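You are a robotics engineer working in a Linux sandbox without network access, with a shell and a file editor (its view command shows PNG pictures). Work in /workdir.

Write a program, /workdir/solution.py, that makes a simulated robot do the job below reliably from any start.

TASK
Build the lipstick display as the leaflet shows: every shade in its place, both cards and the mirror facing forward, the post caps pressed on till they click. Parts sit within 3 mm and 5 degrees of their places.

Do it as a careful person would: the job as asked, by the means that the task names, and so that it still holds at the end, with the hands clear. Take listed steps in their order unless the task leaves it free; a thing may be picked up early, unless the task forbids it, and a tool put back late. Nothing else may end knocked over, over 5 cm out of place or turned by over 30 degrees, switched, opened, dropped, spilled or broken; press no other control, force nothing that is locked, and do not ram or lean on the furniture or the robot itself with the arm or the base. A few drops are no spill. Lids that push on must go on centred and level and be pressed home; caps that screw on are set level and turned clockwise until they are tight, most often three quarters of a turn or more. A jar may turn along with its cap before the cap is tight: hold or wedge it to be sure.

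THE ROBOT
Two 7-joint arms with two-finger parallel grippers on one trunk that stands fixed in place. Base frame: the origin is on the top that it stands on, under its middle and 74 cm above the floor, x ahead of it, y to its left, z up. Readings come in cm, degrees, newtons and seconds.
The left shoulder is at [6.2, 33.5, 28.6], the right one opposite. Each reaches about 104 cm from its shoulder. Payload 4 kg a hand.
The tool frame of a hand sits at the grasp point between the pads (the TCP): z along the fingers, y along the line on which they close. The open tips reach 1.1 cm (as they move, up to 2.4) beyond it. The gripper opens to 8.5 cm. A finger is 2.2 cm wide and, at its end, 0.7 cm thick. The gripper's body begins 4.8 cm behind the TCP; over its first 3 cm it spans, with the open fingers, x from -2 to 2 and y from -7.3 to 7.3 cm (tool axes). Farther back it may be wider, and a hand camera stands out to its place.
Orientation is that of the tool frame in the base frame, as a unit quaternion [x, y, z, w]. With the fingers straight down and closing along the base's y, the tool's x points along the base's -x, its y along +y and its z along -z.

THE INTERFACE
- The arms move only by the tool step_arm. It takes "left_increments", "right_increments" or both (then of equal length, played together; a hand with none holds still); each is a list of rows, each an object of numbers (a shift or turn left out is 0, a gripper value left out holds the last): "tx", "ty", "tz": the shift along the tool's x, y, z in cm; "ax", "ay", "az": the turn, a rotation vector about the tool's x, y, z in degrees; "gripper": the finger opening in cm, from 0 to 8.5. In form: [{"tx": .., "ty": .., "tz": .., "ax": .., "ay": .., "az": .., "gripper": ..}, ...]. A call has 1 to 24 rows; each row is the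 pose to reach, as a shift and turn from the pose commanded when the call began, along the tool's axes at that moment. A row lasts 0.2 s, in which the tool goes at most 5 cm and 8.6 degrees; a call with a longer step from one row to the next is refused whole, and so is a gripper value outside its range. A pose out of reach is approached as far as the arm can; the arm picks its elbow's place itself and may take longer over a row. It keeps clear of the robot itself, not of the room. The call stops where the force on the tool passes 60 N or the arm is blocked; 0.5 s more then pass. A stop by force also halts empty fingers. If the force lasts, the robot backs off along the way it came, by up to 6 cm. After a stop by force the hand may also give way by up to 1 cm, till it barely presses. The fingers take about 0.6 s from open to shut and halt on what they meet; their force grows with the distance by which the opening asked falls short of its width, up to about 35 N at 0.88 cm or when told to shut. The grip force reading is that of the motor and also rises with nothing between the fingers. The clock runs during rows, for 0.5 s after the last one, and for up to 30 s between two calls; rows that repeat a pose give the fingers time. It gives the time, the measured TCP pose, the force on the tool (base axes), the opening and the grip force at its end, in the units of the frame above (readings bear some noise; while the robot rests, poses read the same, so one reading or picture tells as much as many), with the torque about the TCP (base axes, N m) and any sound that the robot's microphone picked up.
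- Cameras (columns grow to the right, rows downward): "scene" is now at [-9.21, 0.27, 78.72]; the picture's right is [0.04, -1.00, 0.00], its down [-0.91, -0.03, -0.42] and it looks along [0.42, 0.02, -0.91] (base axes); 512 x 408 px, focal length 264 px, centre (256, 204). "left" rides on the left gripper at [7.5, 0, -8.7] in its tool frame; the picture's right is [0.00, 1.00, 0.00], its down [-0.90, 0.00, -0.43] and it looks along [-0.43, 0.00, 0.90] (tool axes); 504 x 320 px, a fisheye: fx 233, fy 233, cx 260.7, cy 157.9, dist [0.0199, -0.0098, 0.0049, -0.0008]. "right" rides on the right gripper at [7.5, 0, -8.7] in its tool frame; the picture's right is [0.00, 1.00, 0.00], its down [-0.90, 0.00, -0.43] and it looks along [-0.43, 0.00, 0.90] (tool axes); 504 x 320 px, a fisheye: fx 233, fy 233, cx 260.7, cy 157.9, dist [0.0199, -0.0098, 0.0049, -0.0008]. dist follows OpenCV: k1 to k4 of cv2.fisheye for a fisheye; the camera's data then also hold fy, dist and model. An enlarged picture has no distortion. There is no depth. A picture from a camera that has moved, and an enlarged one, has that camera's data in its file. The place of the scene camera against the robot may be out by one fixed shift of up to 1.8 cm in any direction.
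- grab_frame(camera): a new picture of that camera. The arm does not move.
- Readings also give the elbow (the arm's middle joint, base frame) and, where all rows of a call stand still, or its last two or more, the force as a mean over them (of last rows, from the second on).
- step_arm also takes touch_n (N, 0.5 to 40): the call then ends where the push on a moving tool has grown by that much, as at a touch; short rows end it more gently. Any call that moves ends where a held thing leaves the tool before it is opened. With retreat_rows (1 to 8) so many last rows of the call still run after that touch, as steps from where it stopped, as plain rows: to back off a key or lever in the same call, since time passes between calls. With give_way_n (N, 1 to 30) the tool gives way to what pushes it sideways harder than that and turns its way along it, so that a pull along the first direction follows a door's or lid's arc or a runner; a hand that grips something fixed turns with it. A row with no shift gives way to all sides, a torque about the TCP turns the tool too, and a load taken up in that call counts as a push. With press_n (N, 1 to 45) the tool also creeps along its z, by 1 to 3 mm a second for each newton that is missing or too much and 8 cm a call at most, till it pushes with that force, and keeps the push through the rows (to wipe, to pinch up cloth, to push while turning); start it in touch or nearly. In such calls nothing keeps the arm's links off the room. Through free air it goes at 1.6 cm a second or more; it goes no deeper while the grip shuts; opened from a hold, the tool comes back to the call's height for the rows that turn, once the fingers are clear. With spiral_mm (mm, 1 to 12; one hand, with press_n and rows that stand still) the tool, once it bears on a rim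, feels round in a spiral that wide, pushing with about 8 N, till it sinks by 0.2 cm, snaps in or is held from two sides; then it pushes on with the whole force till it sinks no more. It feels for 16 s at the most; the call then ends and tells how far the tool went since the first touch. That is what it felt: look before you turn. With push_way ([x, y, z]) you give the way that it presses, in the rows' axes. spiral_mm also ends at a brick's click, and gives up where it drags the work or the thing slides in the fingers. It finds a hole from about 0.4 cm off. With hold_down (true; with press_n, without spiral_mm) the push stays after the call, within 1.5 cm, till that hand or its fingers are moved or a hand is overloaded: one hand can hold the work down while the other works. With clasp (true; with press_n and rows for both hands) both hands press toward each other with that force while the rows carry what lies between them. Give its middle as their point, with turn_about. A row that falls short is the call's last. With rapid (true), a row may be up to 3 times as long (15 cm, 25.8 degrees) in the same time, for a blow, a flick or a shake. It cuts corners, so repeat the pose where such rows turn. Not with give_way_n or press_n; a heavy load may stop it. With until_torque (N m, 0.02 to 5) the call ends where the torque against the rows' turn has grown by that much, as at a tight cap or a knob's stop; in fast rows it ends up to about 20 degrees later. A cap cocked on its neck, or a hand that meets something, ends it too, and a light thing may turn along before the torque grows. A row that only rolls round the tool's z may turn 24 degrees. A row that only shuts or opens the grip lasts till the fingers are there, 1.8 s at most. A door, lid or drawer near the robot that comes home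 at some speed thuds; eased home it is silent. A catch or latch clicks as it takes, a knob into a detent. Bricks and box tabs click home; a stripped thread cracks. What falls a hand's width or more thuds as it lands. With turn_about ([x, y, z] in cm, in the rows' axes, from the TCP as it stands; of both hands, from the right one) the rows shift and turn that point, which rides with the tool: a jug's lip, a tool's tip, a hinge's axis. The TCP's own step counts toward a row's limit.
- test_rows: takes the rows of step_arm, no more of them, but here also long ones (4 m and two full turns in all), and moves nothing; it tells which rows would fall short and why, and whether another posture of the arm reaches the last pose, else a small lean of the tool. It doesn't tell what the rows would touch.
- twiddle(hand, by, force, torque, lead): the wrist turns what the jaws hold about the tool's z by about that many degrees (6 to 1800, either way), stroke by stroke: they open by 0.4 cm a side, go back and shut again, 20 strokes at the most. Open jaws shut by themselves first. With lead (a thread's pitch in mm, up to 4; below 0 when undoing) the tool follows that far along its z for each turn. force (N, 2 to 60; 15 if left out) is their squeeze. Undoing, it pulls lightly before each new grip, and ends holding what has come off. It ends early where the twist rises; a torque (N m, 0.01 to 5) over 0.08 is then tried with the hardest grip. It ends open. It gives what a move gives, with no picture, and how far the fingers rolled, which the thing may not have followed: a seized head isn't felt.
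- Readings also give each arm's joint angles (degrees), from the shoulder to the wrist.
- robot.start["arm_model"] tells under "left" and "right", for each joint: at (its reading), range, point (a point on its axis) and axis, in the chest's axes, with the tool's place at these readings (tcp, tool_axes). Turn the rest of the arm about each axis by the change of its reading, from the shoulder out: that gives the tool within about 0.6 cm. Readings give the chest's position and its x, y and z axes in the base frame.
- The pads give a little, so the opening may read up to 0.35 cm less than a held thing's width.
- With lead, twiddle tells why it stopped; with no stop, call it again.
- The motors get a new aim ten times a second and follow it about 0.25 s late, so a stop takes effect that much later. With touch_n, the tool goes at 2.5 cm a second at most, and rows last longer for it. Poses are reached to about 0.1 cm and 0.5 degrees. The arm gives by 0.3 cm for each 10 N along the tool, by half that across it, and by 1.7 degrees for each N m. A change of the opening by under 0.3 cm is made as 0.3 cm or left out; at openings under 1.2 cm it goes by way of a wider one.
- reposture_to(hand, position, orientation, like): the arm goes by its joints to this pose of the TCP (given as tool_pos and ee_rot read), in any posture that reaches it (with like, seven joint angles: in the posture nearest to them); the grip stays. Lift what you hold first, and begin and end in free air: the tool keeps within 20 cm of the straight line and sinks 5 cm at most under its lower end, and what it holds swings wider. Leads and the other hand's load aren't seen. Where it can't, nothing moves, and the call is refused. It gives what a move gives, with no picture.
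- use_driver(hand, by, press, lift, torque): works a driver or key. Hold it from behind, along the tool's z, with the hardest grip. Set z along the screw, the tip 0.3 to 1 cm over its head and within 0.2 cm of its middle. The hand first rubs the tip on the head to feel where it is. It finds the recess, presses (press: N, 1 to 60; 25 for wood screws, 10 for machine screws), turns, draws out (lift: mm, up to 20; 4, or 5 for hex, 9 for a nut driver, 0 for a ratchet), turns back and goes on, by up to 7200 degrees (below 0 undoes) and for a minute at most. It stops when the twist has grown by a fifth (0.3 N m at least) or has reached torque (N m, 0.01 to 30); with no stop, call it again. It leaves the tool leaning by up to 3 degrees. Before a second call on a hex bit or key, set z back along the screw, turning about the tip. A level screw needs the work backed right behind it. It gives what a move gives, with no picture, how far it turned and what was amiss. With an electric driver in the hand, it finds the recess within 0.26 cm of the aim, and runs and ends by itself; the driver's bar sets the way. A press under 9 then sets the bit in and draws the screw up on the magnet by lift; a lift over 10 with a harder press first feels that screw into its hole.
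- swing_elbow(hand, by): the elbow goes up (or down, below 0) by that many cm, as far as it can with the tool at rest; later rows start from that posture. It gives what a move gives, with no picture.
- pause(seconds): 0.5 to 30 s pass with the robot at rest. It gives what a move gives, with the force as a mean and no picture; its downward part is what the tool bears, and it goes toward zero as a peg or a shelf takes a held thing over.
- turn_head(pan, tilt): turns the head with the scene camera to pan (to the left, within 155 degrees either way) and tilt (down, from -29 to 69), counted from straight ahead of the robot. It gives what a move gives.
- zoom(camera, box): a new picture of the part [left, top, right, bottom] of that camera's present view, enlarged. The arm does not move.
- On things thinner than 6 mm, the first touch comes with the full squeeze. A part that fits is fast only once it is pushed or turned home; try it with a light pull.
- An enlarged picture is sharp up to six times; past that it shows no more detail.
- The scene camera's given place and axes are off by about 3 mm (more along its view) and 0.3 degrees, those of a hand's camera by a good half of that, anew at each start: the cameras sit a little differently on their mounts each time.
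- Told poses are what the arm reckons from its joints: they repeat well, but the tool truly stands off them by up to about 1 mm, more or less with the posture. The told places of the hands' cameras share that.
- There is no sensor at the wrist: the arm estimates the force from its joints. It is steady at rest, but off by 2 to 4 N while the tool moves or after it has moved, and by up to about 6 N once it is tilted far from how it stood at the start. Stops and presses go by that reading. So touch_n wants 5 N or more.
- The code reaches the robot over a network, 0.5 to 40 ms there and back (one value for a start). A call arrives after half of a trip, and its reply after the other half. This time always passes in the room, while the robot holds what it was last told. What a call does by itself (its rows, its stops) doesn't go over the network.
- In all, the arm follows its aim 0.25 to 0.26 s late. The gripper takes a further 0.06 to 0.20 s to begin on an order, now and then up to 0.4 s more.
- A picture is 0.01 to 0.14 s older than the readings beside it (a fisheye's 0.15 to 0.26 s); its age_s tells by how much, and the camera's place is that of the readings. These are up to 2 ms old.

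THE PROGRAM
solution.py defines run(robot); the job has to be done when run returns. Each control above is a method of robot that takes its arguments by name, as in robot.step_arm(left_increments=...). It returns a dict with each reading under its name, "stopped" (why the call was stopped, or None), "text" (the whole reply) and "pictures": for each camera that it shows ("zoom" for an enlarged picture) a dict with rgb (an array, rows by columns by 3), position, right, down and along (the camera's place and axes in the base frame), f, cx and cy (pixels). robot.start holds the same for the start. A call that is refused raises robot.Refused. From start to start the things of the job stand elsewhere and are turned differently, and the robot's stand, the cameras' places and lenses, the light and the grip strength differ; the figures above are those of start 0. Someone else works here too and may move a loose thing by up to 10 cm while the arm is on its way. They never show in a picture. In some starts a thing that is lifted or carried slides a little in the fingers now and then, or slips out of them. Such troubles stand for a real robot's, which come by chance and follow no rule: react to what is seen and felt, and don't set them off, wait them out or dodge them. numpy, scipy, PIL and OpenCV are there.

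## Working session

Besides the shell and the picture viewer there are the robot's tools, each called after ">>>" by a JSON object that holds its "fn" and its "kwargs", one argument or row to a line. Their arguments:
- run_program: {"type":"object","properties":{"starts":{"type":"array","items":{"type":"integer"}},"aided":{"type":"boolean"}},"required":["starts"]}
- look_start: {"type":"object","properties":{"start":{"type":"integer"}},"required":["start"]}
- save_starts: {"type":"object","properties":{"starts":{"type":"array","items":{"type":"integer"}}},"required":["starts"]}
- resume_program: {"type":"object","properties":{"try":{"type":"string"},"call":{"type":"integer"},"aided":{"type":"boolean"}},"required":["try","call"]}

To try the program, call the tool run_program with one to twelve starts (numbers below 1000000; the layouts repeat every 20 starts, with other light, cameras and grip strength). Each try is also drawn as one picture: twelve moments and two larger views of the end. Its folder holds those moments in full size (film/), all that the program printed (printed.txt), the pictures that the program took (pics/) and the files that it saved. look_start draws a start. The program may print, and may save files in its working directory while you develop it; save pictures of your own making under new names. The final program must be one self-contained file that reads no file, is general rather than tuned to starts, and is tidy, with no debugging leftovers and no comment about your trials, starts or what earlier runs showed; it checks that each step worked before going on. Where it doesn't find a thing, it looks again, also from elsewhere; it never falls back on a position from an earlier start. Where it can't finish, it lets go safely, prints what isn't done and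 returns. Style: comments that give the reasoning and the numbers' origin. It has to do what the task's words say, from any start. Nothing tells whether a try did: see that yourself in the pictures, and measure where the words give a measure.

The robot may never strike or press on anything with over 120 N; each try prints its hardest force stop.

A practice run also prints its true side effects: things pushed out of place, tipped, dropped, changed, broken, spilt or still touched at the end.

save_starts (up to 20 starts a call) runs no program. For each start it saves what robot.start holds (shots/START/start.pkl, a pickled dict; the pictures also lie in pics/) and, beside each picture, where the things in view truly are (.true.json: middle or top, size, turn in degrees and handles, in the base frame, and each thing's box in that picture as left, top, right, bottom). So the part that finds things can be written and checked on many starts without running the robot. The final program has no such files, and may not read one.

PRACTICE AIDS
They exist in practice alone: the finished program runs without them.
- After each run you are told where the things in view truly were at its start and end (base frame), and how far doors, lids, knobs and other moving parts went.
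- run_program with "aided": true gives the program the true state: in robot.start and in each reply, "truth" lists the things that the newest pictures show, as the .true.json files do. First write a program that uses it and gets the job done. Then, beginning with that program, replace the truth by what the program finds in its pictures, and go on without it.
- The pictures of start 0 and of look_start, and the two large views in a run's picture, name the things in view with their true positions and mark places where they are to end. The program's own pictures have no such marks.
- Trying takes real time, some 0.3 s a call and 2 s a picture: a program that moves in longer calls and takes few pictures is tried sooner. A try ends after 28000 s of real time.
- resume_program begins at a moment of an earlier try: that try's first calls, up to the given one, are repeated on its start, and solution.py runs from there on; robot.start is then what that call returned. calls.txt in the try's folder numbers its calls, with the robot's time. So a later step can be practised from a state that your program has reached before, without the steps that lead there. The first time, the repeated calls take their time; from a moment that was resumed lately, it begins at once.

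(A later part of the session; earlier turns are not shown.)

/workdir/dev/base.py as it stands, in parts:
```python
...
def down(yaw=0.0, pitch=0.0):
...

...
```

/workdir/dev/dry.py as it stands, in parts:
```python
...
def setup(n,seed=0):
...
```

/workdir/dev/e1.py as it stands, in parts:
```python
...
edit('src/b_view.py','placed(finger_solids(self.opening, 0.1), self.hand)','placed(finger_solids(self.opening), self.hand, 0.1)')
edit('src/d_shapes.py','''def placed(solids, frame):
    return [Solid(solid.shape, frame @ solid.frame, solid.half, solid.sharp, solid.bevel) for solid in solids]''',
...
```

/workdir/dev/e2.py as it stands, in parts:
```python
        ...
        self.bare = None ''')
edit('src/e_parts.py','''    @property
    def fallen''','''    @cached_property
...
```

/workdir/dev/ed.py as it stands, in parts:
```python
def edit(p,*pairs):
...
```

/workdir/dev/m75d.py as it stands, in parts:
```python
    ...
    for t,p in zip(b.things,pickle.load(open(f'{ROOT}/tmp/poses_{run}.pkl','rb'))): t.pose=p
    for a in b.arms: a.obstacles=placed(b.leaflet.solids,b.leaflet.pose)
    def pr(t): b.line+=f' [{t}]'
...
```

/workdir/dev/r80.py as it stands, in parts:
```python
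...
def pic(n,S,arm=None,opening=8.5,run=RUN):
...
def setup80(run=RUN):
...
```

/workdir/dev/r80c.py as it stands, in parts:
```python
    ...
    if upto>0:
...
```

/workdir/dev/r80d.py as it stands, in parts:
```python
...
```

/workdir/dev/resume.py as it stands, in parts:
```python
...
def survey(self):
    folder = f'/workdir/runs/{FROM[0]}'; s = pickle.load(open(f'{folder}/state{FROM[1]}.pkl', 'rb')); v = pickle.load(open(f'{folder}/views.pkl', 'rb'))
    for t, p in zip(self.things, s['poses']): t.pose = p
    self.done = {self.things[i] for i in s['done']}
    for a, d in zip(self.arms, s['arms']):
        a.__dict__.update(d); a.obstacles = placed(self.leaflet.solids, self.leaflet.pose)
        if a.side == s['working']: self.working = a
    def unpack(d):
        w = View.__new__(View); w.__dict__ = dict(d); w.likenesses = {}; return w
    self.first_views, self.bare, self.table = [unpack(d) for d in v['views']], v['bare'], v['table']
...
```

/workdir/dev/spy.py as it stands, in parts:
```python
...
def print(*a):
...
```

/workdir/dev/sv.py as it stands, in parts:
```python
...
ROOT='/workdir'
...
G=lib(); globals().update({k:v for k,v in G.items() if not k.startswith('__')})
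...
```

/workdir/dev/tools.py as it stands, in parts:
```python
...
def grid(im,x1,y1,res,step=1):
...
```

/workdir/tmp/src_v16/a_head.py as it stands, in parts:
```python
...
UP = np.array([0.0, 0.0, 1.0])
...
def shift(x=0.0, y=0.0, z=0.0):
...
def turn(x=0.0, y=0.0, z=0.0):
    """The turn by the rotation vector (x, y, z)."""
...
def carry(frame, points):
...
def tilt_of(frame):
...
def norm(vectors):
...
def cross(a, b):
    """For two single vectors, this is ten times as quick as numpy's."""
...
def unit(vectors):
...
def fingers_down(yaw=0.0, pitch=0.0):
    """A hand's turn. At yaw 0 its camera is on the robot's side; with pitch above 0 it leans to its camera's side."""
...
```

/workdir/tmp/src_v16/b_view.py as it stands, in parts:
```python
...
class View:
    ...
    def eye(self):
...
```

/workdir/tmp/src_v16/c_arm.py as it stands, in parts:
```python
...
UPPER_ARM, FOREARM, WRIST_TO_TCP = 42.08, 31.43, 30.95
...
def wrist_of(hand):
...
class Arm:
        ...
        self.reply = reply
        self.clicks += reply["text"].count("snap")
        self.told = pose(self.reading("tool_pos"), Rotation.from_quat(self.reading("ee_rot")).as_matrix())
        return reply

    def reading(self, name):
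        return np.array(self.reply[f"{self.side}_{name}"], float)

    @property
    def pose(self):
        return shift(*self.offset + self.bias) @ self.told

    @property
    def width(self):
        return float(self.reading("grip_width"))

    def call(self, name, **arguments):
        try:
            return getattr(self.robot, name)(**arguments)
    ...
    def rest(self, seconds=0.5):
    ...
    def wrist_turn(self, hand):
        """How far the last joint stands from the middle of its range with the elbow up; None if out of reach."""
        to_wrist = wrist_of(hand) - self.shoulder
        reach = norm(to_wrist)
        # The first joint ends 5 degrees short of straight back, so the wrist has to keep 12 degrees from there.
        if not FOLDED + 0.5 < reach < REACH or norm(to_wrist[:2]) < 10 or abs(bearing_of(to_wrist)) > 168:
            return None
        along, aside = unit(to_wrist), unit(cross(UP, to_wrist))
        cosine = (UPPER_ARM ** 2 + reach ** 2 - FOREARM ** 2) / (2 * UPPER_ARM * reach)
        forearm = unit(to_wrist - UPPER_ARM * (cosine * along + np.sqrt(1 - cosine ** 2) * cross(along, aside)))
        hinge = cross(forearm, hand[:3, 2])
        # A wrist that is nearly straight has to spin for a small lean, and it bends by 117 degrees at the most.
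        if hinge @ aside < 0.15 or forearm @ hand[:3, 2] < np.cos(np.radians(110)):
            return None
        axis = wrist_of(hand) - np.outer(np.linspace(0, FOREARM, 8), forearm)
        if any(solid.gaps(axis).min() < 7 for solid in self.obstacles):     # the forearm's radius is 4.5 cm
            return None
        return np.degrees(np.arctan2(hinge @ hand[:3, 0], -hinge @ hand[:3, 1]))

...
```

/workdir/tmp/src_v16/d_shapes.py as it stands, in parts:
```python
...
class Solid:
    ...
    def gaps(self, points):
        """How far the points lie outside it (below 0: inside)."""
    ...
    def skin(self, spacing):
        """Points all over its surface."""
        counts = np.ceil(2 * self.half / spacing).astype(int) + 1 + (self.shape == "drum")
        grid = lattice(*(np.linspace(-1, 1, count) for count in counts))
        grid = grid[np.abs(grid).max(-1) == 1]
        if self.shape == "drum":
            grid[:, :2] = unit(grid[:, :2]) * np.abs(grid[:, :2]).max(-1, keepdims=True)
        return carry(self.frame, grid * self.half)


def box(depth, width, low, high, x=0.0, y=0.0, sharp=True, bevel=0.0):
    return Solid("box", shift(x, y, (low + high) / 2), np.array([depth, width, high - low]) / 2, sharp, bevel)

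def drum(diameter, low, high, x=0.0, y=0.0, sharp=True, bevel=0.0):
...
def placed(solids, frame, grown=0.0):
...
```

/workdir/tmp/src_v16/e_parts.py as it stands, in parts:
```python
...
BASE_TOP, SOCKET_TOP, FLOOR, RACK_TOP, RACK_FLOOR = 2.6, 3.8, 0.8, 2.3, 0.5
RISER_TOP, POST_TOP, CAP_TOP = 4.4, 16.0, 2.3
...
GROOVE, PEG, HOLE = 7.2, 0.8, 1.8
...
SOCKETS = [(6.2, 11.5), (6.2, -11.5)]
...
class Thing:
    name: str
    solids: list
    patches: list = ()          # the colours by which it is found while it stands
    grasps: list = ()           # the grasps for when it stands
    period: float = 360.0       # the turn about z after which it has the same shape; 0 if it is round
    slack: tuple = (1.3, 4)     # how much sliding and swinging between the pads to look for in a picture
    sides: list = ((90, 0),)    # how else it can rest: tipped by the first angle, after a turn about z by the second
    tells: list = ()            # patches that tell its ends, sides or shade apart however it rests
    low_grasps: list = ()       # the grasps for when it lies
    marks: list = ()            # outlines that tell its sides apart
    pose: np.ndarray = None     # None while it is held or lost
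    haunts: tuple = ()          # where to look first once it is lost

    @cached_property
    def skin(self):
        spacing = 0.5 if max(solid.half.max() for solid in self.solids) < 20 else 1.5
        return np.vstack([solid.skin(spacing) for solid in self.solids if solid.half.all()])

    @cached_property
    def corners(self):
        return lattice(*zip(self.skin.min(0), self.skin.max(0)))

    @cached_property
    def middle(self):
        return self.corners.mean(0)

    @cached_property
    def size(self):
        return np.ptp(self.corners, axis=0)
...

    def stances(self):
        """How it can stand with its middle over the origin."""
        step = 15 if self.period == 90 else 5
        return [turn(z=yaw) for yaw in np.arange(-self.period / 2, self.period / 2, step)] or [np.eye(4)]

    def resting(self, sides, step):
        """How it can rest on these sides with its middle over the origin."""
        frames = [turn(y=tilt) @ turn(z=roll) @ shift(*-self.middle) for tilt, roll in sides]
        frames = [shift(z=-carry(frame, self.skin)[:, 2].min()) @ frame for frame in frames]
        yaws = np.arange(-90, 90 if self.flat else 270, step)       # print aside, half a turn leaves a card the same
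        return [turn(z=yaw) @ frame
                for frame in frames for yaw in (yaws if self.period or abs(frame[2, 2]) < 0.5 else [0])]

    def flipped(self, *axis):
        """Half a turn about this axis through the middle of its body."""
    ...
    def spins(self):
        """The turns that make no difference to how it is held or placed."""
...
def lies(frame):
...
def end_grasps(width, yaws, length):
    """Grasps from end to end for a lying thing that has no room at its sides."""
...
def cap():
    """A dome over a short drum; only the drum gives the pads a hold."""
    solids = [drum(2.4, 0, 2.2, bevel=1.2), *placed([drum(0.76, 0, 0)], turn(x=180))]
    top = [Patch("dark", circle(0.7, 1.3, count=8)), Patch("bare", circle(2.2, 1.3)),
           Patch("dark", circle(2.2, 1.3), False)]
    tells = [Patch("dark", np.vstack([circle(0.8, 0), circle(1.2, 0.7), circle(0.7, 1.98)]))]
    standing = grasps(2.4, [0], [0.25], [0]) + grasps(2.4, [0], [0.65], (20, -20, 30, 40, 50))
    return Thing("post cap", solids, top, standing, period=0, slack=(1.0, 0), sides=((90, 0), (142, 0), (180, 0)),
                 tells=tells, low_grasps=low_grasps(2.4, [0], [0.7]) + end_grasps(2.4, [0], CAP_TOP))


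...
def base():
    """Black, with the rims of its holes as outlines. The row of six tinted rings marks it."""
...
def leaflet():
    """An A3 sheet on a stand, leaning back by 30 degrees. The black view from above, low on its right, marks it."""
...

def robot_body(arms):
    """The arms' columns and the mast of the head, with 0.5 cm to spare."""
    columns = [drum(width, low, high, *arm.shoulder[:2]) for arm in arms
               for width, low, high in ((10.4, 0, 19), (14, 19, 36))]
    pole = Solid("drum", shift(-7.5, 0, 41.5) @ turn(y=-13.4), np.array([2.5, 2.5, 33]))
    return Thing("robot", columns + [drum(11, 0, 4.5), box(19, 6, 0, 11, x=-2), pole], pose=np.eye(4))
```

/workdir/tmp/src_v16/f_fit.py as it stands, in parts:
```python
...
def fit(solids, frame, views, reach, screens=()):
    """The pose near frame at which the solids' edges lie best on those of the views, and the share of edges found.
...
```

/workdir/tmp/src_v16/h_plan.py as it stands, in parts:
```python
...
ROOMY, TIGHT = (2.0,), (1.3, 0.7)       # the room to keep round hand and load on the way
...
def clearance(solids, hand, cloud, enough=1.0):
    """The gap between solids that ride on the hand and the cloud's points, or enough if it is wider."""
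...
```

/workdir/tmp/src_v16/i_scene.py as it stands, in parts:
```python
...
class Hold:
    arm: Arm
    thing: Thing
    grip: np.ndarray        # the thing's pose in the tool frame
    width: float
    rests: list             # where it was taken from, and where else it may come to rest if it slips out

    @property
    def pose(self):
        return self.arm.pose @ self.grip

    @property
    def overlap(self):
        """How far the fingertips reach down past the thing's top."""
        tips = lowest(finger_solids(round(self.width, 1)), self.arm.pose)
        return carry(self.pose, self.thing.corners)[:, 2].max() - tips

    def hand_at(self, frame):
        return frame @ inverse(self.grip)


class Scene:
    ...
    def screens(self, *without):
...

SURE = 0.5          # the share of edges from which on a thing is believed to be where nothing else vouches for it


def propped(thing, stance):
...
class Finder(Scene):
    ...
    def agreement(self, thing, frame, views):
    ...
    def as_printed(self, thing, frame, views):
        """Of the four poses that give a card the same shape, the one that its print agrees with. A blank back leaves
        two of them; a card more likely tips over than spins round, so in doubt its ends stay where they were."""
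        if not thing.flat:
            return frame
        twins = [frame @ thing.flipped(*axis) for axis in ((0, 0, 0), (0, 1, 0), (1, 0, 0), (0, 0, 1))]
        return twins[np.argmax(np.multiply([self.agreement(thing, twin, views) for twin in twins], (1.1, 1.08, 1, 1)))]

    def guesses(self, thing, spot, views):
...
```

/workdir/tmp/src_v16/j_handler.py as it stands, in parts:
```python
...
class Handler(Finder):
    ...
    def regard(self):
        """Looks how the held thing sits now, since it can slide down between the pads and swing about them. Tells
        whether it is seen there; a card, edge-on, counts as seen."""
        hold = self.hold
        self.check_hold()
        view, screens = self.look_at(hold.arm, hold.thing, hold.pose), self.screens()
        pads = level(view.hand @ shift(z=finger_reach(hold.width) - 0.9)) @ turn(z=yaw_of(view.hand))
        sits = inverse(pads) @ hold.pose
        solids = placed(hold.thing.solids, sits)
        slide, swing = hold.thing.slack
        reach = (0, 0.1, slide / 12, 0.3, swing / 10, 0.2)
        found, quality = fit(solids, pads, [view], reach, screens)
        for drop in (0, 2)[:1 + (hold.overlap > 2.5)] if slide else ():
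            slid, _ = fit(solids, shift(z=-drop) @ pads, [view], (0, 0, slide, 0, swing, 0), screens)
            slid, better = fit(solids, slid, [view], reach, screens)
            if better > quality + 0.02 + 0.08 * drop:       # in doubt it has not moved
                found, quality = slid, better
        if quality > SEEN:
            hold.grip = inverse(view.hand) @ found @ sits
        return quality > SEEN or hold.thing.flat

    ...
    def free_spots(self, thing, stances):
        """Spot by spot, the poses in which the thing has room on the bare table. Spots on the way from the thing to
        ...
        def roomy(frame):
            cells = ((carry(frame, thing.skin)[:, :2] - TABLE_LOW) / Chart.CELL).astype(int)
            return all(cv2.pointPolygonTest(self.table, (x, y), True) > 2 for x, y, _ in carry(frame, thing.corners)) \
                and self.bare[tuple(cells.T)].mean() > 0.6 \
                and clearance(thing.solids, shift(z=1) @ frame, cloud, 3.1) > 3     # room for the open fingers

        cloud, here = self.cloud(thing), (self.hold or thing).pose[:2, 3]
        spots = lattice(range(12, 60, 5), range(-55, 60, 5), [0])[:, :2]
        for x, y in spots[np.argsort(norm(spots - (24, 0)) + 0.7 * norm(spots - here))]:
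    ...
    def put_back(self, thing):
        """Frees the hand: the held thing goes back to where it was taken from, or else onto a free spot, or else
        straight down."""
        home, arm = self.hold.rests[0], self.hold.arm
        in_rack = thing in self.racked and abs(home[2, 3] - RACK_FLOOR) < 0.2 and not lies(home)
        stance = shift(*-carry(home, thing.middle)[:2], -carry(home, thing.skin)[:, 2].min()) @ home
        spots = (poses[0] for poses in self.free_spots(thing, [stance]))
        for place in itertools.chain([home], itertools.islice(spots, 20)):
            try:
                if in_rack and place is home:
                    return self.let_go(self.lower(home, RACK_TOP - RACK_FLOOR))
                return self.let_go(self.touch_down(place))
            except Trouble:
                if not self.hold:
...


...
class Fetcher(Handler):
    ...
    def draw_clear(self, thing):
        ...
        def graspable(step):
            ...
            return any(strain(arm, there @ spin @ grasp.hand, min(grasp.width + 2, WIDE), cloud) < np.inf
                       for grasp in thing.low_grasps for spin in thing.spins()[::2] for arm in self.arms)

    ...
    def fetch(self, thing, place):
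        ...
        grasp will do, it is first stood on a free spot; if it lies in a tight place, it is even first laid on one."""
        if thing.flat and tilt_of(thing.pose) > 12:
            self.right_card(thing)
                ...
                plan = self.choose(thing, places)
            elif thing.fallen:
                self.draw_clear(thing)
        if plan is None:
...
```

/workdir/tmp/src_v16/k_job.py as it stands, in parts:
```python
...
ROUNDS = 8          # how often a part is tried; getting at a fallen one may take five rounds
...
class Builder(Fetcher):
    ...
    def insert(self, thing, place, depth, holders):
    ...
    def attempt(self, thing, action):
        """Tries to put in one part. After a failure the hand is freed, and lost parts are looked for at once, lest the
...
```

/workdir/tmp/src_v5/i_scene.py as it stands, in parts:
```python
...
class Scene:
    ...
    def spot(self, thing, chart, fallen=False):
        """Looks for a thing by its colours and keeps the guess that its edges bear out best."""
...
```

View /workdir/tmp/a.png

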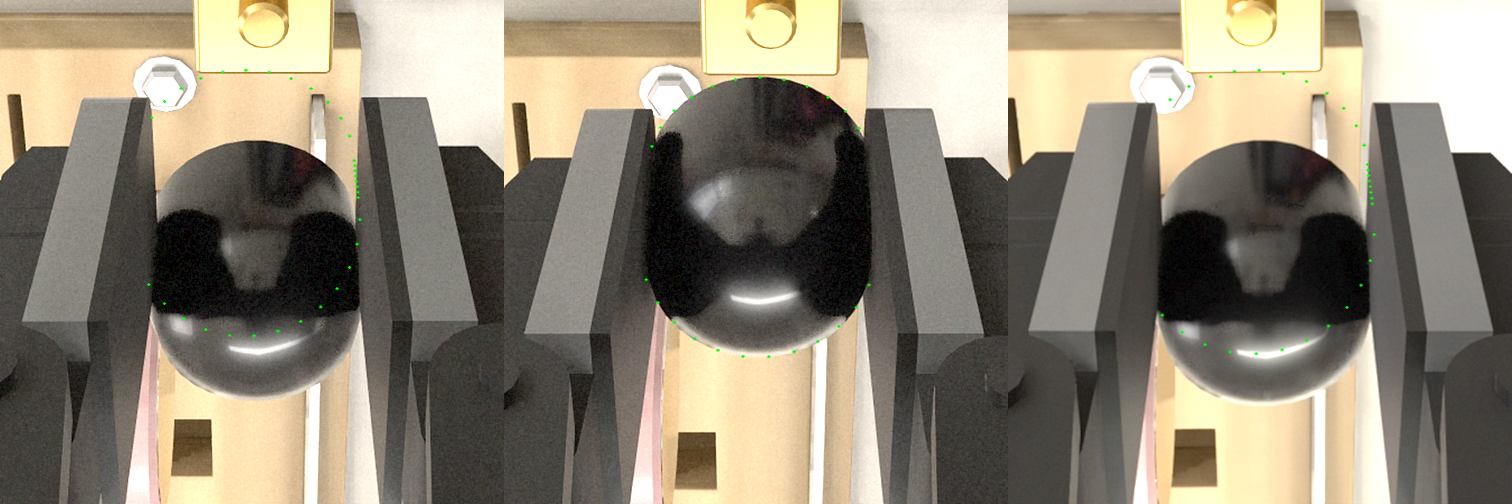

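```bash
cd /workdir/dev && cat > r80g.py <<'EOF'
from r80c import *
B=setup80(); pole=B.body.solids[-1]
def gap(arm,hand):
    w=wrist_of(hand); tw=w-arm.shoulder; reach=norm(tw); along,aside=unit(tw),unit(cross(UP,tw))
    c=(UPPER_ARM**2+reach**2-FOREARM**2)/(2*UPPER_ARM*reach); e=arm.shoulder+UPPER_ARM*(c*along+np.sqrt(1-c*c)*cross(along,aside))
    return e.round(1),pole.gaps(np.linspace(arm.shoulder,e,20)).min().round(1),pole.gaps(np.linspace(e,w,20)).min().round(1)
h=pic(1759,B).hand
for dz in (0,-3.5,-2.5,5,10,20): print(dz,gap(B.arms[0],shift(z=dz)@h))
print(gap(B.arms[0],pic(1748,B).hand))
for x in (20,10,5,0,-3):
    print(x,[gap(B.arms[0],shift(x,y,10)@fingers_down(0))[1:] for y in (0,-10,-20,-30)])
EOF
python3 r80g.py; grep -n "obstacles" ../src/*.py; grep -n "hold.width\|low_grasps if\|argmax(thing.size)" ../src/*.py
```

```text
0 (array([-2.9, -4.1, 46.3]), np.float64(3.6), np.float64(4.5))
-3.5 (array([-3.1, -5.2, 43.7]), np.float64(3.0), np.float64(4.6))
-2.5 (array([-3.1, -4.9, 44.4]), np.float64(3.1), np.float64(4.5))
5 (array([-2.5, -2.5, 49.6]), np.float64(4.5), np.float64(4.7))
10 (array([-2. , -0.7, 52.5]), np.float64(5.4), np.float64(5.0))
20 (array([-1.2,  2.8, 57. ]), np.float64(7.6), np.float64(5.7))
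(array([ 8. ,  0.4, 55.1]), np.float64(15.3), np.float64(15.0))
20 [(np.float64(27.6), np.float64(24.1)), (np.float64(24.5), np.float64(23.4)), (np.float64(21.5), np.float64(22.2)), (np.float64(18.6), np.float64(20.5))]
10 [(np.float64(24.5), np.float64(14.4)), (np.float64(20.7), np.float64(15.8)), (np.float64(17.5), np.float64(16.3)), (np.float64(14.7), np.float64(15.5))]
5 [(np.float64(22.7), np.float64(9.5)), (np.float64(18.5), np.float64(11.8)), (np.float64(15.1), np.float64(13.1)), (np.float64(12.5), np.float64(12.9))]
0 [(np.float64(20.9), np.float64(4.7)), (np.float64(16.4), np.float64(7.8)), (np.float64(12.6), np.float64(9.9)), (np.float64(10.0), np.float64(10.1))]
-3 [(np.float64(19.8), np.float64(1.8)), (np.float64(15.1), np.float64(5.5)), (np.float64(11.1), np.float64(7.9)), (np.float64(8.5), np.float64(8.5))]
../src/c_arm.py:35:        self.obstacles = []             # solids so tall that the forearm may meet them
../src/c_arm.py:154:        if any(solid.gaps(axis).min() < 7 for solid in self.obstacles):     # the forearm's radius is 4.5 cm
../src/i_scene.py:179:            arm.obstacles = placed(self.leaflet.solids, self.leaflet.pose)
../src/h_plan.py:85:    for grasp, arm in itertools.product(thing.low_grasps if lies(start) else thing.grasps, arms):
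../src/i_scene.py:112:        if (hold := self.hold) and hold.arm.width < hold.width - 0.15:
../src/i_scene.py:115:                hold.width = hold.arm.width
../src/i_scene.py:245:        way = guess[:3, np.argmax(thing.size)]
../src/i_scene.py:275:    way = stance[:3, np.argmax(thing.size)]
../src/j_handler.py:76:        pads = level(view.hand @ shift(z=finger_reach(hold.width) - 0.9)) @ turn(z=yaw_of(view.hand))
../src/j_handler.py:177:        (arm, thing, width), self.hold = (self.hold.arm, self.hold.thing, self.hold.width), None
```

```bash
cd /workdir && python3 - <<'EOF'
import sys; sys.path.insert(0,'dev')
from ed import edit
# 1 the mast
edit('src/c_arm.py','# solids so tall that the forearm may meet them','# solids so tall that upper arm or forearm may meet them')
edit('src/c_arm.py','''        axis = wrist_of(hand) - np.outer(np.linspace(0, FOREARM, 8), forearm)
        if any(solid.gaps(axis).min() < 7 for solid in self.obstacles):     # the forearm's radius is 4.5 cm
''','''        elbow, shares = to_wrist - FOREARM * forearm, np.arange(1, 9)[:, None] / 8
        links = self.shoulder + np.vstack([shares * elbow, elbow + shares * FOREARM * forearm])
        if any(solid.gaps(links).min() < 7 for solid in self.obstacles):    # the links' radius is about 4.5 cm
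''')
edit('src/e_parts.py','''def robot_body(arms):
    """The arms' columns and the mast of the head, with 0.5 cm to spare."""
    columns = [drum(width, low, high, *arm.shoulder[:2]) for arm in arms
               for width, low, high in ((10.4, 0, 19), (14, 19, 36))]
    pole = Solid("drum", shift(-7.5, 0, 41.5) @ turn(y=-13.4), np.array([2.5, 2.5, 33]))
    return Thing("robot", columns + [drum(11, 0, 4.5), box(19, 6, 0, 11, x=-2), pole], pose=np.eye(4))
''','''MAST = Solid("drum", shift(-7.5, 0, 41.5) @ turn(y=-13.4), np.array([2.5, 2.5, 33]))


def robot_body(arms):
    """The arms' columns and the mast of the head, with 0.5 cm to spare."""
    columns = [drum(width, low, high, *arm.shoulder[:2]) for arm in arms
               for width, low, high in ((10.4, 0, 19), (14, 19, 36))]
    return Thing("robot", columns + [drum(11, 0, 4.5), box(19, 6, 0, 11, x=-2), MAST], pose=np.eye(4))
''')
edit('src/i_scene.py','arm.obstacles = placed(self.leaflet.solids, self.leaflet.pose)','arm.obstacles = [MAST, *placed(self.leaflet.solids, self.leaflet.pose)]')
# 2 a card never stands on its head
edit('src/i_scene.py','''        two of them; a card more likely tips over than spins round, so in doubt its ends stay where they were."""
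        if not thing.flat:
            return frame
        twins = [frame @ thing.flipped(*axis) for axis in ((0, 0, 0), (0, 1, 0), (1, 0, 0), (0, 0, 1))]
        return twins[np.argmax(np.multiply([self.agreement(thing, twin, views) for twin in twins], (1.1, 1.08, 1, 1)))]
''','''        two of them; a card more likely tips over than spins round, so in doubt its ends stay where they were. It stands
        straight only where it has dropped into a slot, and so never on its head."""
        if not thing.flat:
            return frame
        twins = [frame @ thing.flipped(*axis) for axis in ((0, 0, 0), (0, 1, 0), (1, 0, 0), (0, 0, 1))]
        scores = [self.agreement(thing, twin, views) if tilt_of(twin) < 180 - ASLANT else -1 for twin in twins]
        return twins[np.argmax(np.multiply(scores, (1.1, 1.08, 1, 1)))]
''')
edit('src/i_scene.py','''SURE = 0.5          # the share of edges from which on a thing is believed to be where nothing else vouches for it
''','''SURE = 0.5          # the share of edges from which on a thing is believed to be where nothing else vouches for it
ASLANT = 12         # a card in a slot leans by 4 degrees at most, and pictures add as much; beyond this it has fallen
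''')
edit('src/j_handler.py','if thing.flat and tilt_of(thing.pose) > 12:','if thing.flat and tilt_of(thing.pose) > ASLANT:')
# 3 the cap's shape and resting poses
edit('src/d_shapes.py','''            grid[:, :2] = unit(grid[:, :2]) * np.abs(grid[:, :2]).max(-1, keepdims=True)
        return carry(self.frame, grid * self.half)
''','''            grid[:, :2] = unit(grid[:, :2]) * np.abs(grid[:, :2]).max(-1, keepdims=True)
        points, centre = grid * self.half, (self.half[2] - self.bevel) * UP
        if self.shape == "drum" and self.bevel:
            points = np.where(points[:, 2:] > centre[2], centre + self.bevel * unit(points - centre), points)
        return carry(self.frame, points)
''')
edit('src/e_parts.py','if self.period or abs(frame[2, 2]) < 0.5 else [0])]','if self.period or abs(frame[2, 2]) < 0.99 else [0])]')
edit('src/e_parts.py','''    @property
    def flat(self):
''','''    @cached_property
    def spine(self):
        """Which of its axes is the longest, or the one that it is round about."""
        return np.argmax(self.size) if self.period else 2

    @property
    def flat(self):
''')
edit('src/i_scene.py','way = guess[:3, np.argmax(thing.size)]','way = guess[:3, thing.spine]')
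edit('src/i_scene.py','way = stance[:3, np.argmax(thing.size)]','way = stance[:3, thing.spine]')
edit('src/e_parts.py','''    """A dome over a short drum; only the drum gives the pads a hold."""''','''    """A dome over a short drum; only the drum gives the pads a hold. The dome has facets on which it can rest. Once it
    slides, the squeeze may drive it across the pads as far as one of their corners."""''')
edit('src/e_parts.py','''    return Thing("post cap", solids, top, standing, period=0, slack=(1.0, 0), sides=((90, 0), (142, 0), (180, 0)),
                 tells=tells, low_grasps=low_grasps(2.4, [0], [0.7]) + end_grasps(2.4, [0], CAP_TOP))
''','''    return Thing("post cap", solids, top, standing, period=0, slack=(1.0, 0), nooks=[(1.15, 0.6), (-1.15, 0.6)],
                 sides=[(tilt, 0) for tilt in (90, 107, 142, 180)], tells=tells,
                 low_grasps=low_grasps(2.4, [0], [0.7]) + end_grasps(2.4, [0], CAP_TOP))
''')
edit('src/e_parts.py','''    sides: list = ((90, 0),)    #''','''    nooks: list = ()            # where else to look for it there: so far across the pads and so far down
    sides: list = ((90, 0),)    #''')
edit('src/j_handler.py','''        for drop in (0, 2)[:1 + (hold.overlap > 2.5)] if slide else ():
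            slid, _ = fit(solids, shift(z=-drop) @ pads, [view], (0, 0, slide, 0, swing, 0), screens)
''','''        for across, drop in [(0, 0), *hold.thing.nooks] + [(0, 2)] * int(hold.overlap > 2.5) if slide else ():
            slid, _ = fit(solids, pads @ shift(across, 0, -drop), [view], (0, 0, slide, 0, swing, 0), screens)
''')
# 4 opening wide enough after a shift; a roomy spot for a cap
edit('src/i_scene.py','''    rests: list             # where it was taken from, and where else it may come to rest if it slips out
''','''    rests: list             # where it was taken from, and where else it may come to rest if it slips out
    shrunk: float = 0.0     # how far the fingers have closed since, because it has shifted
''')
edit('src/i_scene.py','hold.arm.width < hold.width - 0.15:','hold.arm.width < hold.width - hold.shrunk - 0.15:')
edit('src/i_scene.py','hold.width = hold.arm.width','hold.shrunk = hold.width - hold.arm.width')
edit('src/j_handler.py','''                and clearance(thing.solids, shift(z=1) @ frame, cloud, 3.1) > 3     # room for the open fingers

        cloud, here = self.cloud(thing), (self.hold or thing).pose[:2, 3]
''','''                and clearance(thing.solids, shift(z=1) @ frame, cloud, room + 0.1) > room

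        cloud, here = self.cloud(thing), (self.hold or thing).pose[:2, 3]
        room = 6 if thing in self.caps else 3       # for the open fingers; a cap that is let go askew rolls some 3 cm
''')
edit('src/j_handler.py','''        straight down."""
        home, arm = self.hold.rests[0], self.hold.arm
''','''        straight down. A cap is safer on a free spot."""
        home, arm = self.hold.rests[0], self.hold.arm
''')
edit('src/j_handler.py','''        spots = (poses[0] for poses in self.free_spots(thing, [stance]))
        for place in itertools.chain([home], itertools.islice(spots, 20)):
''','''        spots = itertools.islice((poses[0] for poses in self.free_spots(thing, [stance])), 20)
        for place in itertools.chain(spots, [home]) if thing in self.caps else itertools.chain([home], spots):
''')
# 5 a standing cap can be drawn clear, too
edit('src/e_parts.py','''    def stances(self):
''','''    def grasps_at(self, frame):
        return self.low_grasps if lies(frame) else self.grasps

    def stances(self):
''')
edit('src/h_plan.py','itertools.product(thing.low_grasps if lies(start) else thing.grasps, arms)','itertools.product(thing.grasps_at(start), arms)')
edit('src/j_handler.py','for grasp in thing.low_grasps for spin in thing.spins()[::2] for arm in self.arms)','for grasp in thing.grasps_at(there) for spin in thing.spins()[::2] for arm in self.arms)')
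edit('src/j_handler.py','''            elif thing.fallen:
''','''            elif thing.fallen or thing in self.caps:        # any other standing part would topple
''')
EOF
sed -i 's/a.obstacles=placed(b.leaflet.solids,b.leaflet.pose)/a.obstacles=[*([MAST] if "MAST" in G else []),*placed(b.leaflet.solids,b.leaflet.pose)]/' dev/dry.py dev/dryn.py dev/m75b.py dev/m75d.py
sed -i 's/a.obstacles = placed(self.leaflet.solids, self.leaflet.pose)/a.obstacles = [MAST, *placed(self.leaflet.solids, self.leaflet.pose)]/' dev/resume.py
cat src/*.py | awk 'length>120'; cd dev; python3 r80c.py | grep -v "^ "; python3 r80d.py | grep -v "^ "; head -40 ly7.py; head -30 dry5.py; cat dry2.py
```

```text
left [37.8  31.34  0.47] yaw -0.1 tilt 1.4 0.9329026067858086
True [37.74 31.34  0.47] yaw -0.1 tilt 0.6
right [38.01 31.34  0.35] yaw 0.7 tilt 1.2 0.7804704741259539
True [37.96 31.34  0.35] yaw 0.7 tilt 0.9
(865, 873, 881) left True [22.97  3.8   1.54] yaw -79.4 tilt 104.8
(865, 873, 881) right True [23.13  4.23  1.36] yaw -79.0 tilt 105.5
(1046, 1054, 1062) left True [22.99  3.83  1.49] yaw -79.2 tilt 105.0
(1046, 1054, 1062) right True [23.13  4.24  1.36] yaw -79.3 tilt 105.4
from dry import *
G['fit']=fit
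def shadow_fit(th,frame,views,cell=.05):
    middle=carry(frame,th.corners.mean(0)); total=0
    steps=np.arange(-56,57)*cell; ground=lattice(middle[0]+steps,middle[1]+steps,[frame[2,3]-1.2*(tilt_of(frame)>45)]).reshape(113,113,3)
    inner=ground[16:-16,16:-16]
    for v in views:
        # centre on where the middle is seen
        off=(middle-v.eye)*(ground[0,0,2]-middle[2])/(middle[2]-v.eye[2]); 
        cov=np.any([s.hides(inner.reshape(-1,3)+off*(1,1,0),v.eye) for s in placed(th.solids,frame)],0).reshape(81,81)
        dark=sample(likeness(v,'dark'),v.pixels(ground+off*(1,1,0))) if MODE else -sample(v.smooth,v.pixels(ground+off*(1,1,0))).sum(-1)
        total=total+cv2.matchTemplate(dark,cov.astype('float32'),cv2.TM_CCOEFF_NORMED)/len(views)
    i=np.unravel_index(total.argmax(),total.shape)
    return shift(*(np.array(i)-16)*cell)@frame,float(total.max())
def test(b,th,V):
  global MODE
  V=sorted([v for v in V if v.holds(v.pixels(th.pose[:3,3]),20)],key=lambda v:norm(v.eye-th.pose[:3,3]))[:3]
  for MODE in (0,1):
    o=[]
    for yaw in range(0,360,10):
        f,q=shadow_fit(th,shift(*th.pose[:2,3])@th.lying()[yaw//10],V); o.append((round(q,3),round(yaw_of(f))))
    f,q=shadow_fit(th,th.pose,V); print(MODE,'up',round(q,3),(f-th.pose)[:2,3].round(2),'lying',sorted(o)[::-1][:4])
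d=[d for d in pickle.load(open(f'{ROOT}/runs/019_start2/drop.pkl','rb')) if d['name']=='post cap'][-1]
b=Builder(FakeRobot(0))
for t,(n,P) in zip(b.things,d['things']): t.pose=P
th=b.caps[1]; V=[unpack(v) for v in d['views']]; p=np.r_[d['at'],0]
b.spot(th,Chart(V,p-18,p+18)); test(b,th,V)
for n in (0,3,11):
    b=setup(n); b.__class__=Builder; V=[v for s,v in survey(n)[0]]
    for th in b.caps: test(b,th,V)
# fallen poses drawn from the carried paths, incl. on the base; which have no grasp now / once the table is clear
from dry import *
import collections
seed=int(sys.argv[1]); res=collections.defaultdict(list); BAD=[]
for n in map(int,sys.argv[2:]):
    rng=np.random.default_rng(1000*seed+n); b=setup(n,0); move=b.move; T=[0,None]; SN=[]
    def mv(arm,way,step=4.0,**o):
        h=b.hold
        if h:
            if T[1] is not h: T[:]=[0,h]; SN.append((h.thing,[t.pose for t in b.things],[]))
            last=arm.pose
            for g in way:
                c=max(int(np.ceil(rows_apart(last,g,step))),1)
                for i in range(c):
                    T[0]+=.2
                    if 1<T[0]<7: SN[-1][2].append(carry(between(last,g,(i+1)/c)@h.grip,h.thing.middle))
                last=g
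            T[0]+=.5
        move(arm,way,step=step,**o)
    b.move=mv; b.survey=lambda:None; b.build(); final=[t.pose for t in b.things]
    for thing,poses,pts in SN:
        if thing.flat or not pts: continue
        for t,p in zip(b.things,poses): t.pose=p
        cloud=b.cloud(thing); scr=[s for s in b.screens(thing) if s.half.all()]
        later=[(f if t is not thing else None) if t in b.loose+b.racked and not (thing in b.posts and t in [b.header]+b.caps) and not (thing is b.riser and t in b.glosses) else p for t,p,f in zip(b.things,poses,final)]
        for _ in range(3):
            for _ in range(3000):
                at=pts[rng.integers(len(pts))][:2]+rng.normal(0,1.5+thing.size.max()/4,2)
                st=thing.resting([thing.sides[rng.integers(len(thing.sides))]],7); P=shift(*at)@st[rng.integers(len(st))]; z=0
                for top,other in ((BASE_TOP,b.base),(RACK_TOP,b.rack)):
# dry run with drops:  python dry2.py seed kinds layouts...
from dry import *
import re
G['ROUNDS']=3
kinds=sys.argv[2].split(',')
for n in map(int,sys.argv[3:]):
    seed=int(sys.argv[1]); rng=np.random.default_rng(1000*seed+n); t0=time.time(); b=setup(n,0); out=[]
    chosen=[]
    for k in kinds:
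        c=[t for t in b.racked+b.loose if t.name.endswith(k)]; chosen+=[c[i] for i in rng.permutation(len(c))[:2]]
    fallen={}; take=b.take; takes={}
    def dtake(thing,plan):
        home=thing.pose; take(thing,plan); takes[thing]=takes.get(thing,0)+1
        if thing in chosen and thing not in fallen:
            b.hold=None; cloud=b.cloud(thing)
            for _ in range(3000):
                at=home[:2,3]+(plan.place-home)[:2,3]*rng.uniform(0,1)**2+rng.normal(0,5,2)
                st=thing.resting([thing.sides[rng.integers(len(thing.sides))]],7)
                P=shift(*at)@st[rng.integers(len(st))]
                if clearance(thing.solids,shift(z=.25)@P,cloud)>.1 and -9<at[0]<60 and abs(at[1])<60 and min(s.gaps(np.r_[at,.5]) for s in b.screens(thing))>0: break
            fallen[thing]=P; raise Lost('dropped')
    def find(thing): thing.pose=fallen[thing]
    b.take=dtake; b.find=find; b.survey=lambda:None; msgs=[]
    G['print']=lambda t:msgs.append(t); b.build()
    for t in chosen:
        if t in fallen: out.append(f"{t.name.split()[-1]}:{takes[t]-1}"+('' if t in b.done else f'-FAIL{carry(fallen[t],t.middle).round().astype(int)}'.replace(' ',',')))
    print(n,' '.join(out),{m for m in msgs if 'dropped' not in m and 'Not' not in m and 'bring' not in m} or '',round(time.time()-t0),flush=True)
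    bad=[t for t in chosen if t in fallen and t not in b.done]
    if bad: pickle.dump(dict(n=n,poses=[t.pose for t in b.things],bad=[b.things.index(t) for t in bad]),open(f'{ROOT}/tmp/bad_{seed}_{n}.pkl','wb'))
```

```bash
cd /workdir/dev && cat > dry6.py <<'EOF'
# fallen caps, many of them hugging something:  python dry6.py seed count layouts...
from dry import *
seed,count=int(sys.argv[1]),int(sys.argv[2])
def before_caps(n):
    b=setup(n,0); B=b.base.pose
    for p,s,y in zip(b.posts,SOCKETS,(0,180)): p.pose=B@shift(*s,FLOOR)@turn(z=y)
    b.header.pose=B@shift(6.2,0,FLOOR+POST_TOP-GROOVE); b.done|={*b.posts,b.header}
    return b
def trial(b,k,P):
    c=b.caps[k]; c.pose=P; msgs=[]; G['print']=msgs.append; b.takes=0; b.line=''
    if k: b.caps[0].pose=b.posts[0].pose@shift(z=POST_TOP); b.done.add(b.caps[0])
    def find(t): t.pose=t.haunts[0]
    b.find=find; b.barred={ROOMY:[],TIGHT:[]}; t0=time.time()
    for r in range(ROUNDS):
        if c not in b.done and sum('no arm' in m for m in msgs)<2: b.attempt(c,partial(b.cap_post,holder=b.posts[k],clicks=b.clicks))
    return f"{'ok  ' if c in b.done else 'FAIL'} tilt {tilt_of(P):3.0f} at {carry(P,c.middle)[:2].round(0)} takes {b.takes} drags {sum('drawn' in m for m in msgs)} {b.line} {set(m for m in msgs if 'drawn' not in m) or ''} {time.time()-t0:.0f}s"
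if __name__=='__main__':
  for n in map(int,sys.argv[3:]):
    rng=np.random.default_rng(100*seed+n)
    for i in range(count):
        b=before_caps(n); k=rng.integers(2); c=b.caps[k]; cloud=b.cloud(c); scr=[s for s in b.screens(c) if s.half.all()]; hug=rng.random()<.6
        for _ in range(30000):
            at=c.pose[:2,3]+(b.posts[k].pose-c.pose)[:2,3]*rng.uniform(0,1)+rng.normal(0,6,2)
            st=c.resting([[(0,0),*c.sides][rng.choice(5,p=(.15,.2,.35,.2,.1))]],7); P=shift(*at)@st[rng.integers(len(st))]
            if not(-5<at[0]<62 and abs(at[1])<62): continue
            g=min(s.gaps(carry(P,c.skin)).min() for s in scr)
            if g>0 and (g<.15 or not hug): break
        print(n,i,'hug' if hug else '   ',trial(b,k,P),flush=True)
        pickle.dump((n,k,P),open(f'{ROOT}/tmp/cap_{seed}_{n}_{i}.pkl','wb'))
EOF
export OMP_NUM_THREADS=1 OPENBLAS_NUM_THREADS=1; (timeout 500 python3 dry6.py 1 3 0 2 4 6 8 10 12 14 16 18 > ../tmp/d1.txt 2>&1 & timeout 500 python3 dry6.py 1 3 1 3 5 7 9 11 13 15 17 19 > ../tmp/d2.txt 2>&1; wait); cat ../tmp/d1.txt ../tmp/d2.txt
```

```text
0 0 hug ok   tilt  90 at [23. -6.] takes 2 drags 1  r60:5 r0:3  6s
0 1 hug ok   tilt 107 at [23. -4.] takes 3 drags 1  l120:2 r45:2 r0:3  6s
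0 2 hug ok   tilt  90 at [ 33. -18.] takes 3 drags 1  l90:2 r45:2 r0:3  7s
2 0 hug ok   tilt   0 at [38. 13.] takes 1 drags 1  l0:3  2s
2 1 hug ok   tilt   0 at [18. -5.] takes 1 drags 1  r0:2  3s
2 2 hug ok   tilt 107 at [18. -3.] takes 3 drags 1  r90:2 r45:2 r0:3  4s
4 0     FAIL tilt 142 at [36.  3.] takes 0 drags 8   42s
4 1 hug ok   tilt 107 at [26. 23.] takes 3 drags 1  r90:2 r45:3 r0:3  5s
4 2 hug FAIL tilt 107 at [ 33. -16.] takes 0 drags 0  {'Trouble: no arm can bring the post cap to its place.'} 5s
6 0 hug ok   tilt 107 at [18. -0.] takes 3 drags 1  r90:3 r45:3 r0:3  6s
6 1     ok   tilt 107 at [18. 21.] takes 3 drags 0  r90:3 r45:3 r0:3  7s
6 2     ok   tilt   0 at [51. 28.] takes 1 drags 0  l0:3  0s
8 0     ok   tilt   0 at [ 5. 13.] takes 1 drags 0  r0:3  0s
8 1 hug ok   tilt  90 at [ 9. 12.] takes 3 drags 0  l90:2 r45:2 r0:3  2s
8 2     ok   tilt 142 at [17.  8.] takes 3 drags 0  r120:2 r45:2 l0:3  3s
10 0 hug FAIL tilt 107 at [ 38. -18.] takes 0 drags 8   31s
10 1     ok   tilt 180 at [43.  5.] takes 3 drags 0  l140:2 r45:7 r0:3  4s
10 2     ok   tilt  90 at [45. -4.] takes 2 drags 0  r45:9 r0:3  0s
12 0     ok   tilt 180 at [20. 15.] takes 3 drags 0  r140:3 r45:6 r0:3  11s
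12 1     FAIL tilt 142 at [22. 26.] takes 0 drags 8   34s
12 2 hug ok   tilt   0 at [23.  9.] takes 1 drags 0  l0:3  0s
14 0 hug ok   tilt 142 at [26.  6.] takes 3 drags 0  r120:6 r45:5 l0:3  3s
14 1     ok   tilt 107 at [31. 12.] takes 3 drags 0  r120:4 r45:5 l0:3  3s
14 2     ok   tilt 107 at [25. 19.] takes 3 drags 0  r120:2 r45:5 l0:3  3s
16 0     ok   tilt 107 at [24. 24.] takes 3 drags 1  r120:2 l45:2 l0:3  15s
16 1 hug ok   tilt 142 at [35. 36.] takes 3 drags 1  r120:3 l45:2 l0:3  14s
16 2 hug ok   tilt 107 at [23. -9.] takes 3 drags 1  r90:2 r60:3 r0:3  12s
18 0     ok   tilt 142 at [45.  8.] takes 3 drags 1  r120:2 r45:5 l0:3  14s
18 1     ok   tilt  90 at [25. 14.] takes 2 drags 0  r60:4 r0:3  2s
18 2 hug FAIL tilt 107 at [ 36. -23.] takes 0 drags 0  {'Trouble: no arm can bring the post cap to its place.'} 11s
1 0 hug ok   tilt 142 at [38.  8.] takes 3 drags 1  l120:2 r45:3 r0:3  7s
1 1     ok   tilt  90 at [ 44. -18.] takes 3 drags 0  r120:2 l60:2 r0:3  3s
1 2     ok   tilt   0 at [22. -1.] takes 1 drags 0  r0:3  0s
3 0 hug FAIL tilt 107 at [24. 40.] takes 0 drags 0  {'Trouble: no arm can bring the post cap to its place.'} 6s
3 1 hug ok   tilt 142 at [34. 32.] takes 3 drags 1  l140:6 r45:2 r0:3 {'Trouble: the left arm finds no free way.'} 22s
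3 2 hug FAIL tilt 107 at [31. 33.] takes 0 drags 8   19s
5 0     ok   tilt  90 at [10. 45.] takes 2 drags 0  l45:2 l0:3  1s
5 1 hug FAIL tilt 142 at [45. -3.] takes 0 drags 0  {'Trouble: no arm can bring the post cap to its place.'} 11s
5 2 hug ok   tilt  90 at [49. 28.] takes 3 drags 0  l140:5 r45:3 r0:3  9s
7 0 hug FAIL tilt 180 at [ 9. 39.] takes 0 drags 0  {'Trouble: no arm can bring the post cap to its place.'} 4s
7 1     ok   tilt 107 at [17. 27.] takes 4 drags 2  r120:1 l90:2 l45:3 r0:3  7s
7 2 hug ok   tilt   0 at [18. 17.] takes 1 drags 0  r0:7  1s
9 0     FAIL tilt 180 at [ 17. -14.] takes 0 drags 8   39s
9 1 hug ok   tilt 142 at [30. 28.] takes 3 drags 1  l120:9 r45:5 r0:3  2s
9 2 hug ok   tilt   0 at [30. 25.] takes 1 drags 0  r0:7  1s
11 0 hug ok   tilt  90 at [37. 16.] takes 3 drags 1  l120:2 r45:2 l0:3  6s
11 1     ok   tilt  90 at [22.  9.] takes 3 drags 0  l90:2 r45:2 r0:3  3s
11 2 hug ok   tilt 142 at [36. 18.] takes 3 drags 0  l120:6 r45:2 l0:3  2s
13 0 hug ok   tilt 142 at [32. 27.] takes 3 drags 0  l140:3 l45:2 l0:2  4s
13 1 hug ok   tilt  90 at [28. 27.] takes 3 drags 1  l90:3 l45:2 l0:3  5s
13 2     ok   tilt 107 at [25. 45.] takes 4 drags 2  l120:1 l90:3 l45:2 l0:3  23s
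15 0     ok   tilt   0 at [11. -2.] takes 1 drags 0  r0:4  0s
15 1     ok   tilt 107 at [21. 18.] takes 3 drags 1  l140:1 l60:4 l0:3  3s
15 2 hug ok   tilt 107 at [25. 19.] takes 3 drags 1  l120:2 r45:3 l0:3  4s
17 0 hug ok   tilt 180 at [33. 16.] takes 3 drags 1  r140:6 l45:2 l0:3  8s
17 1 hug FAIL tilt 107 at [45.  9.] takes 0 drags 0  {'Trouble: no arm can bring the post cap to its place.'} 14s
17 2     ok   tilt 180 at [33. 25.] takes 3 drags 0  r140:6 l45:2 l0:3  3s
19 0     FAIL tilt 180 at [32. 34.] takes 0 drags 8   35s
19 1 hug ok   tilt 180 at [43. 12.] takes 4 drags 2  l120:2 l90:2 l45:6 l0:3  15s
19 2 hug ok   tilt  90 at [35. 26.] takes 3 drags 0  l90:3 l45:6 l0:3  12s
```

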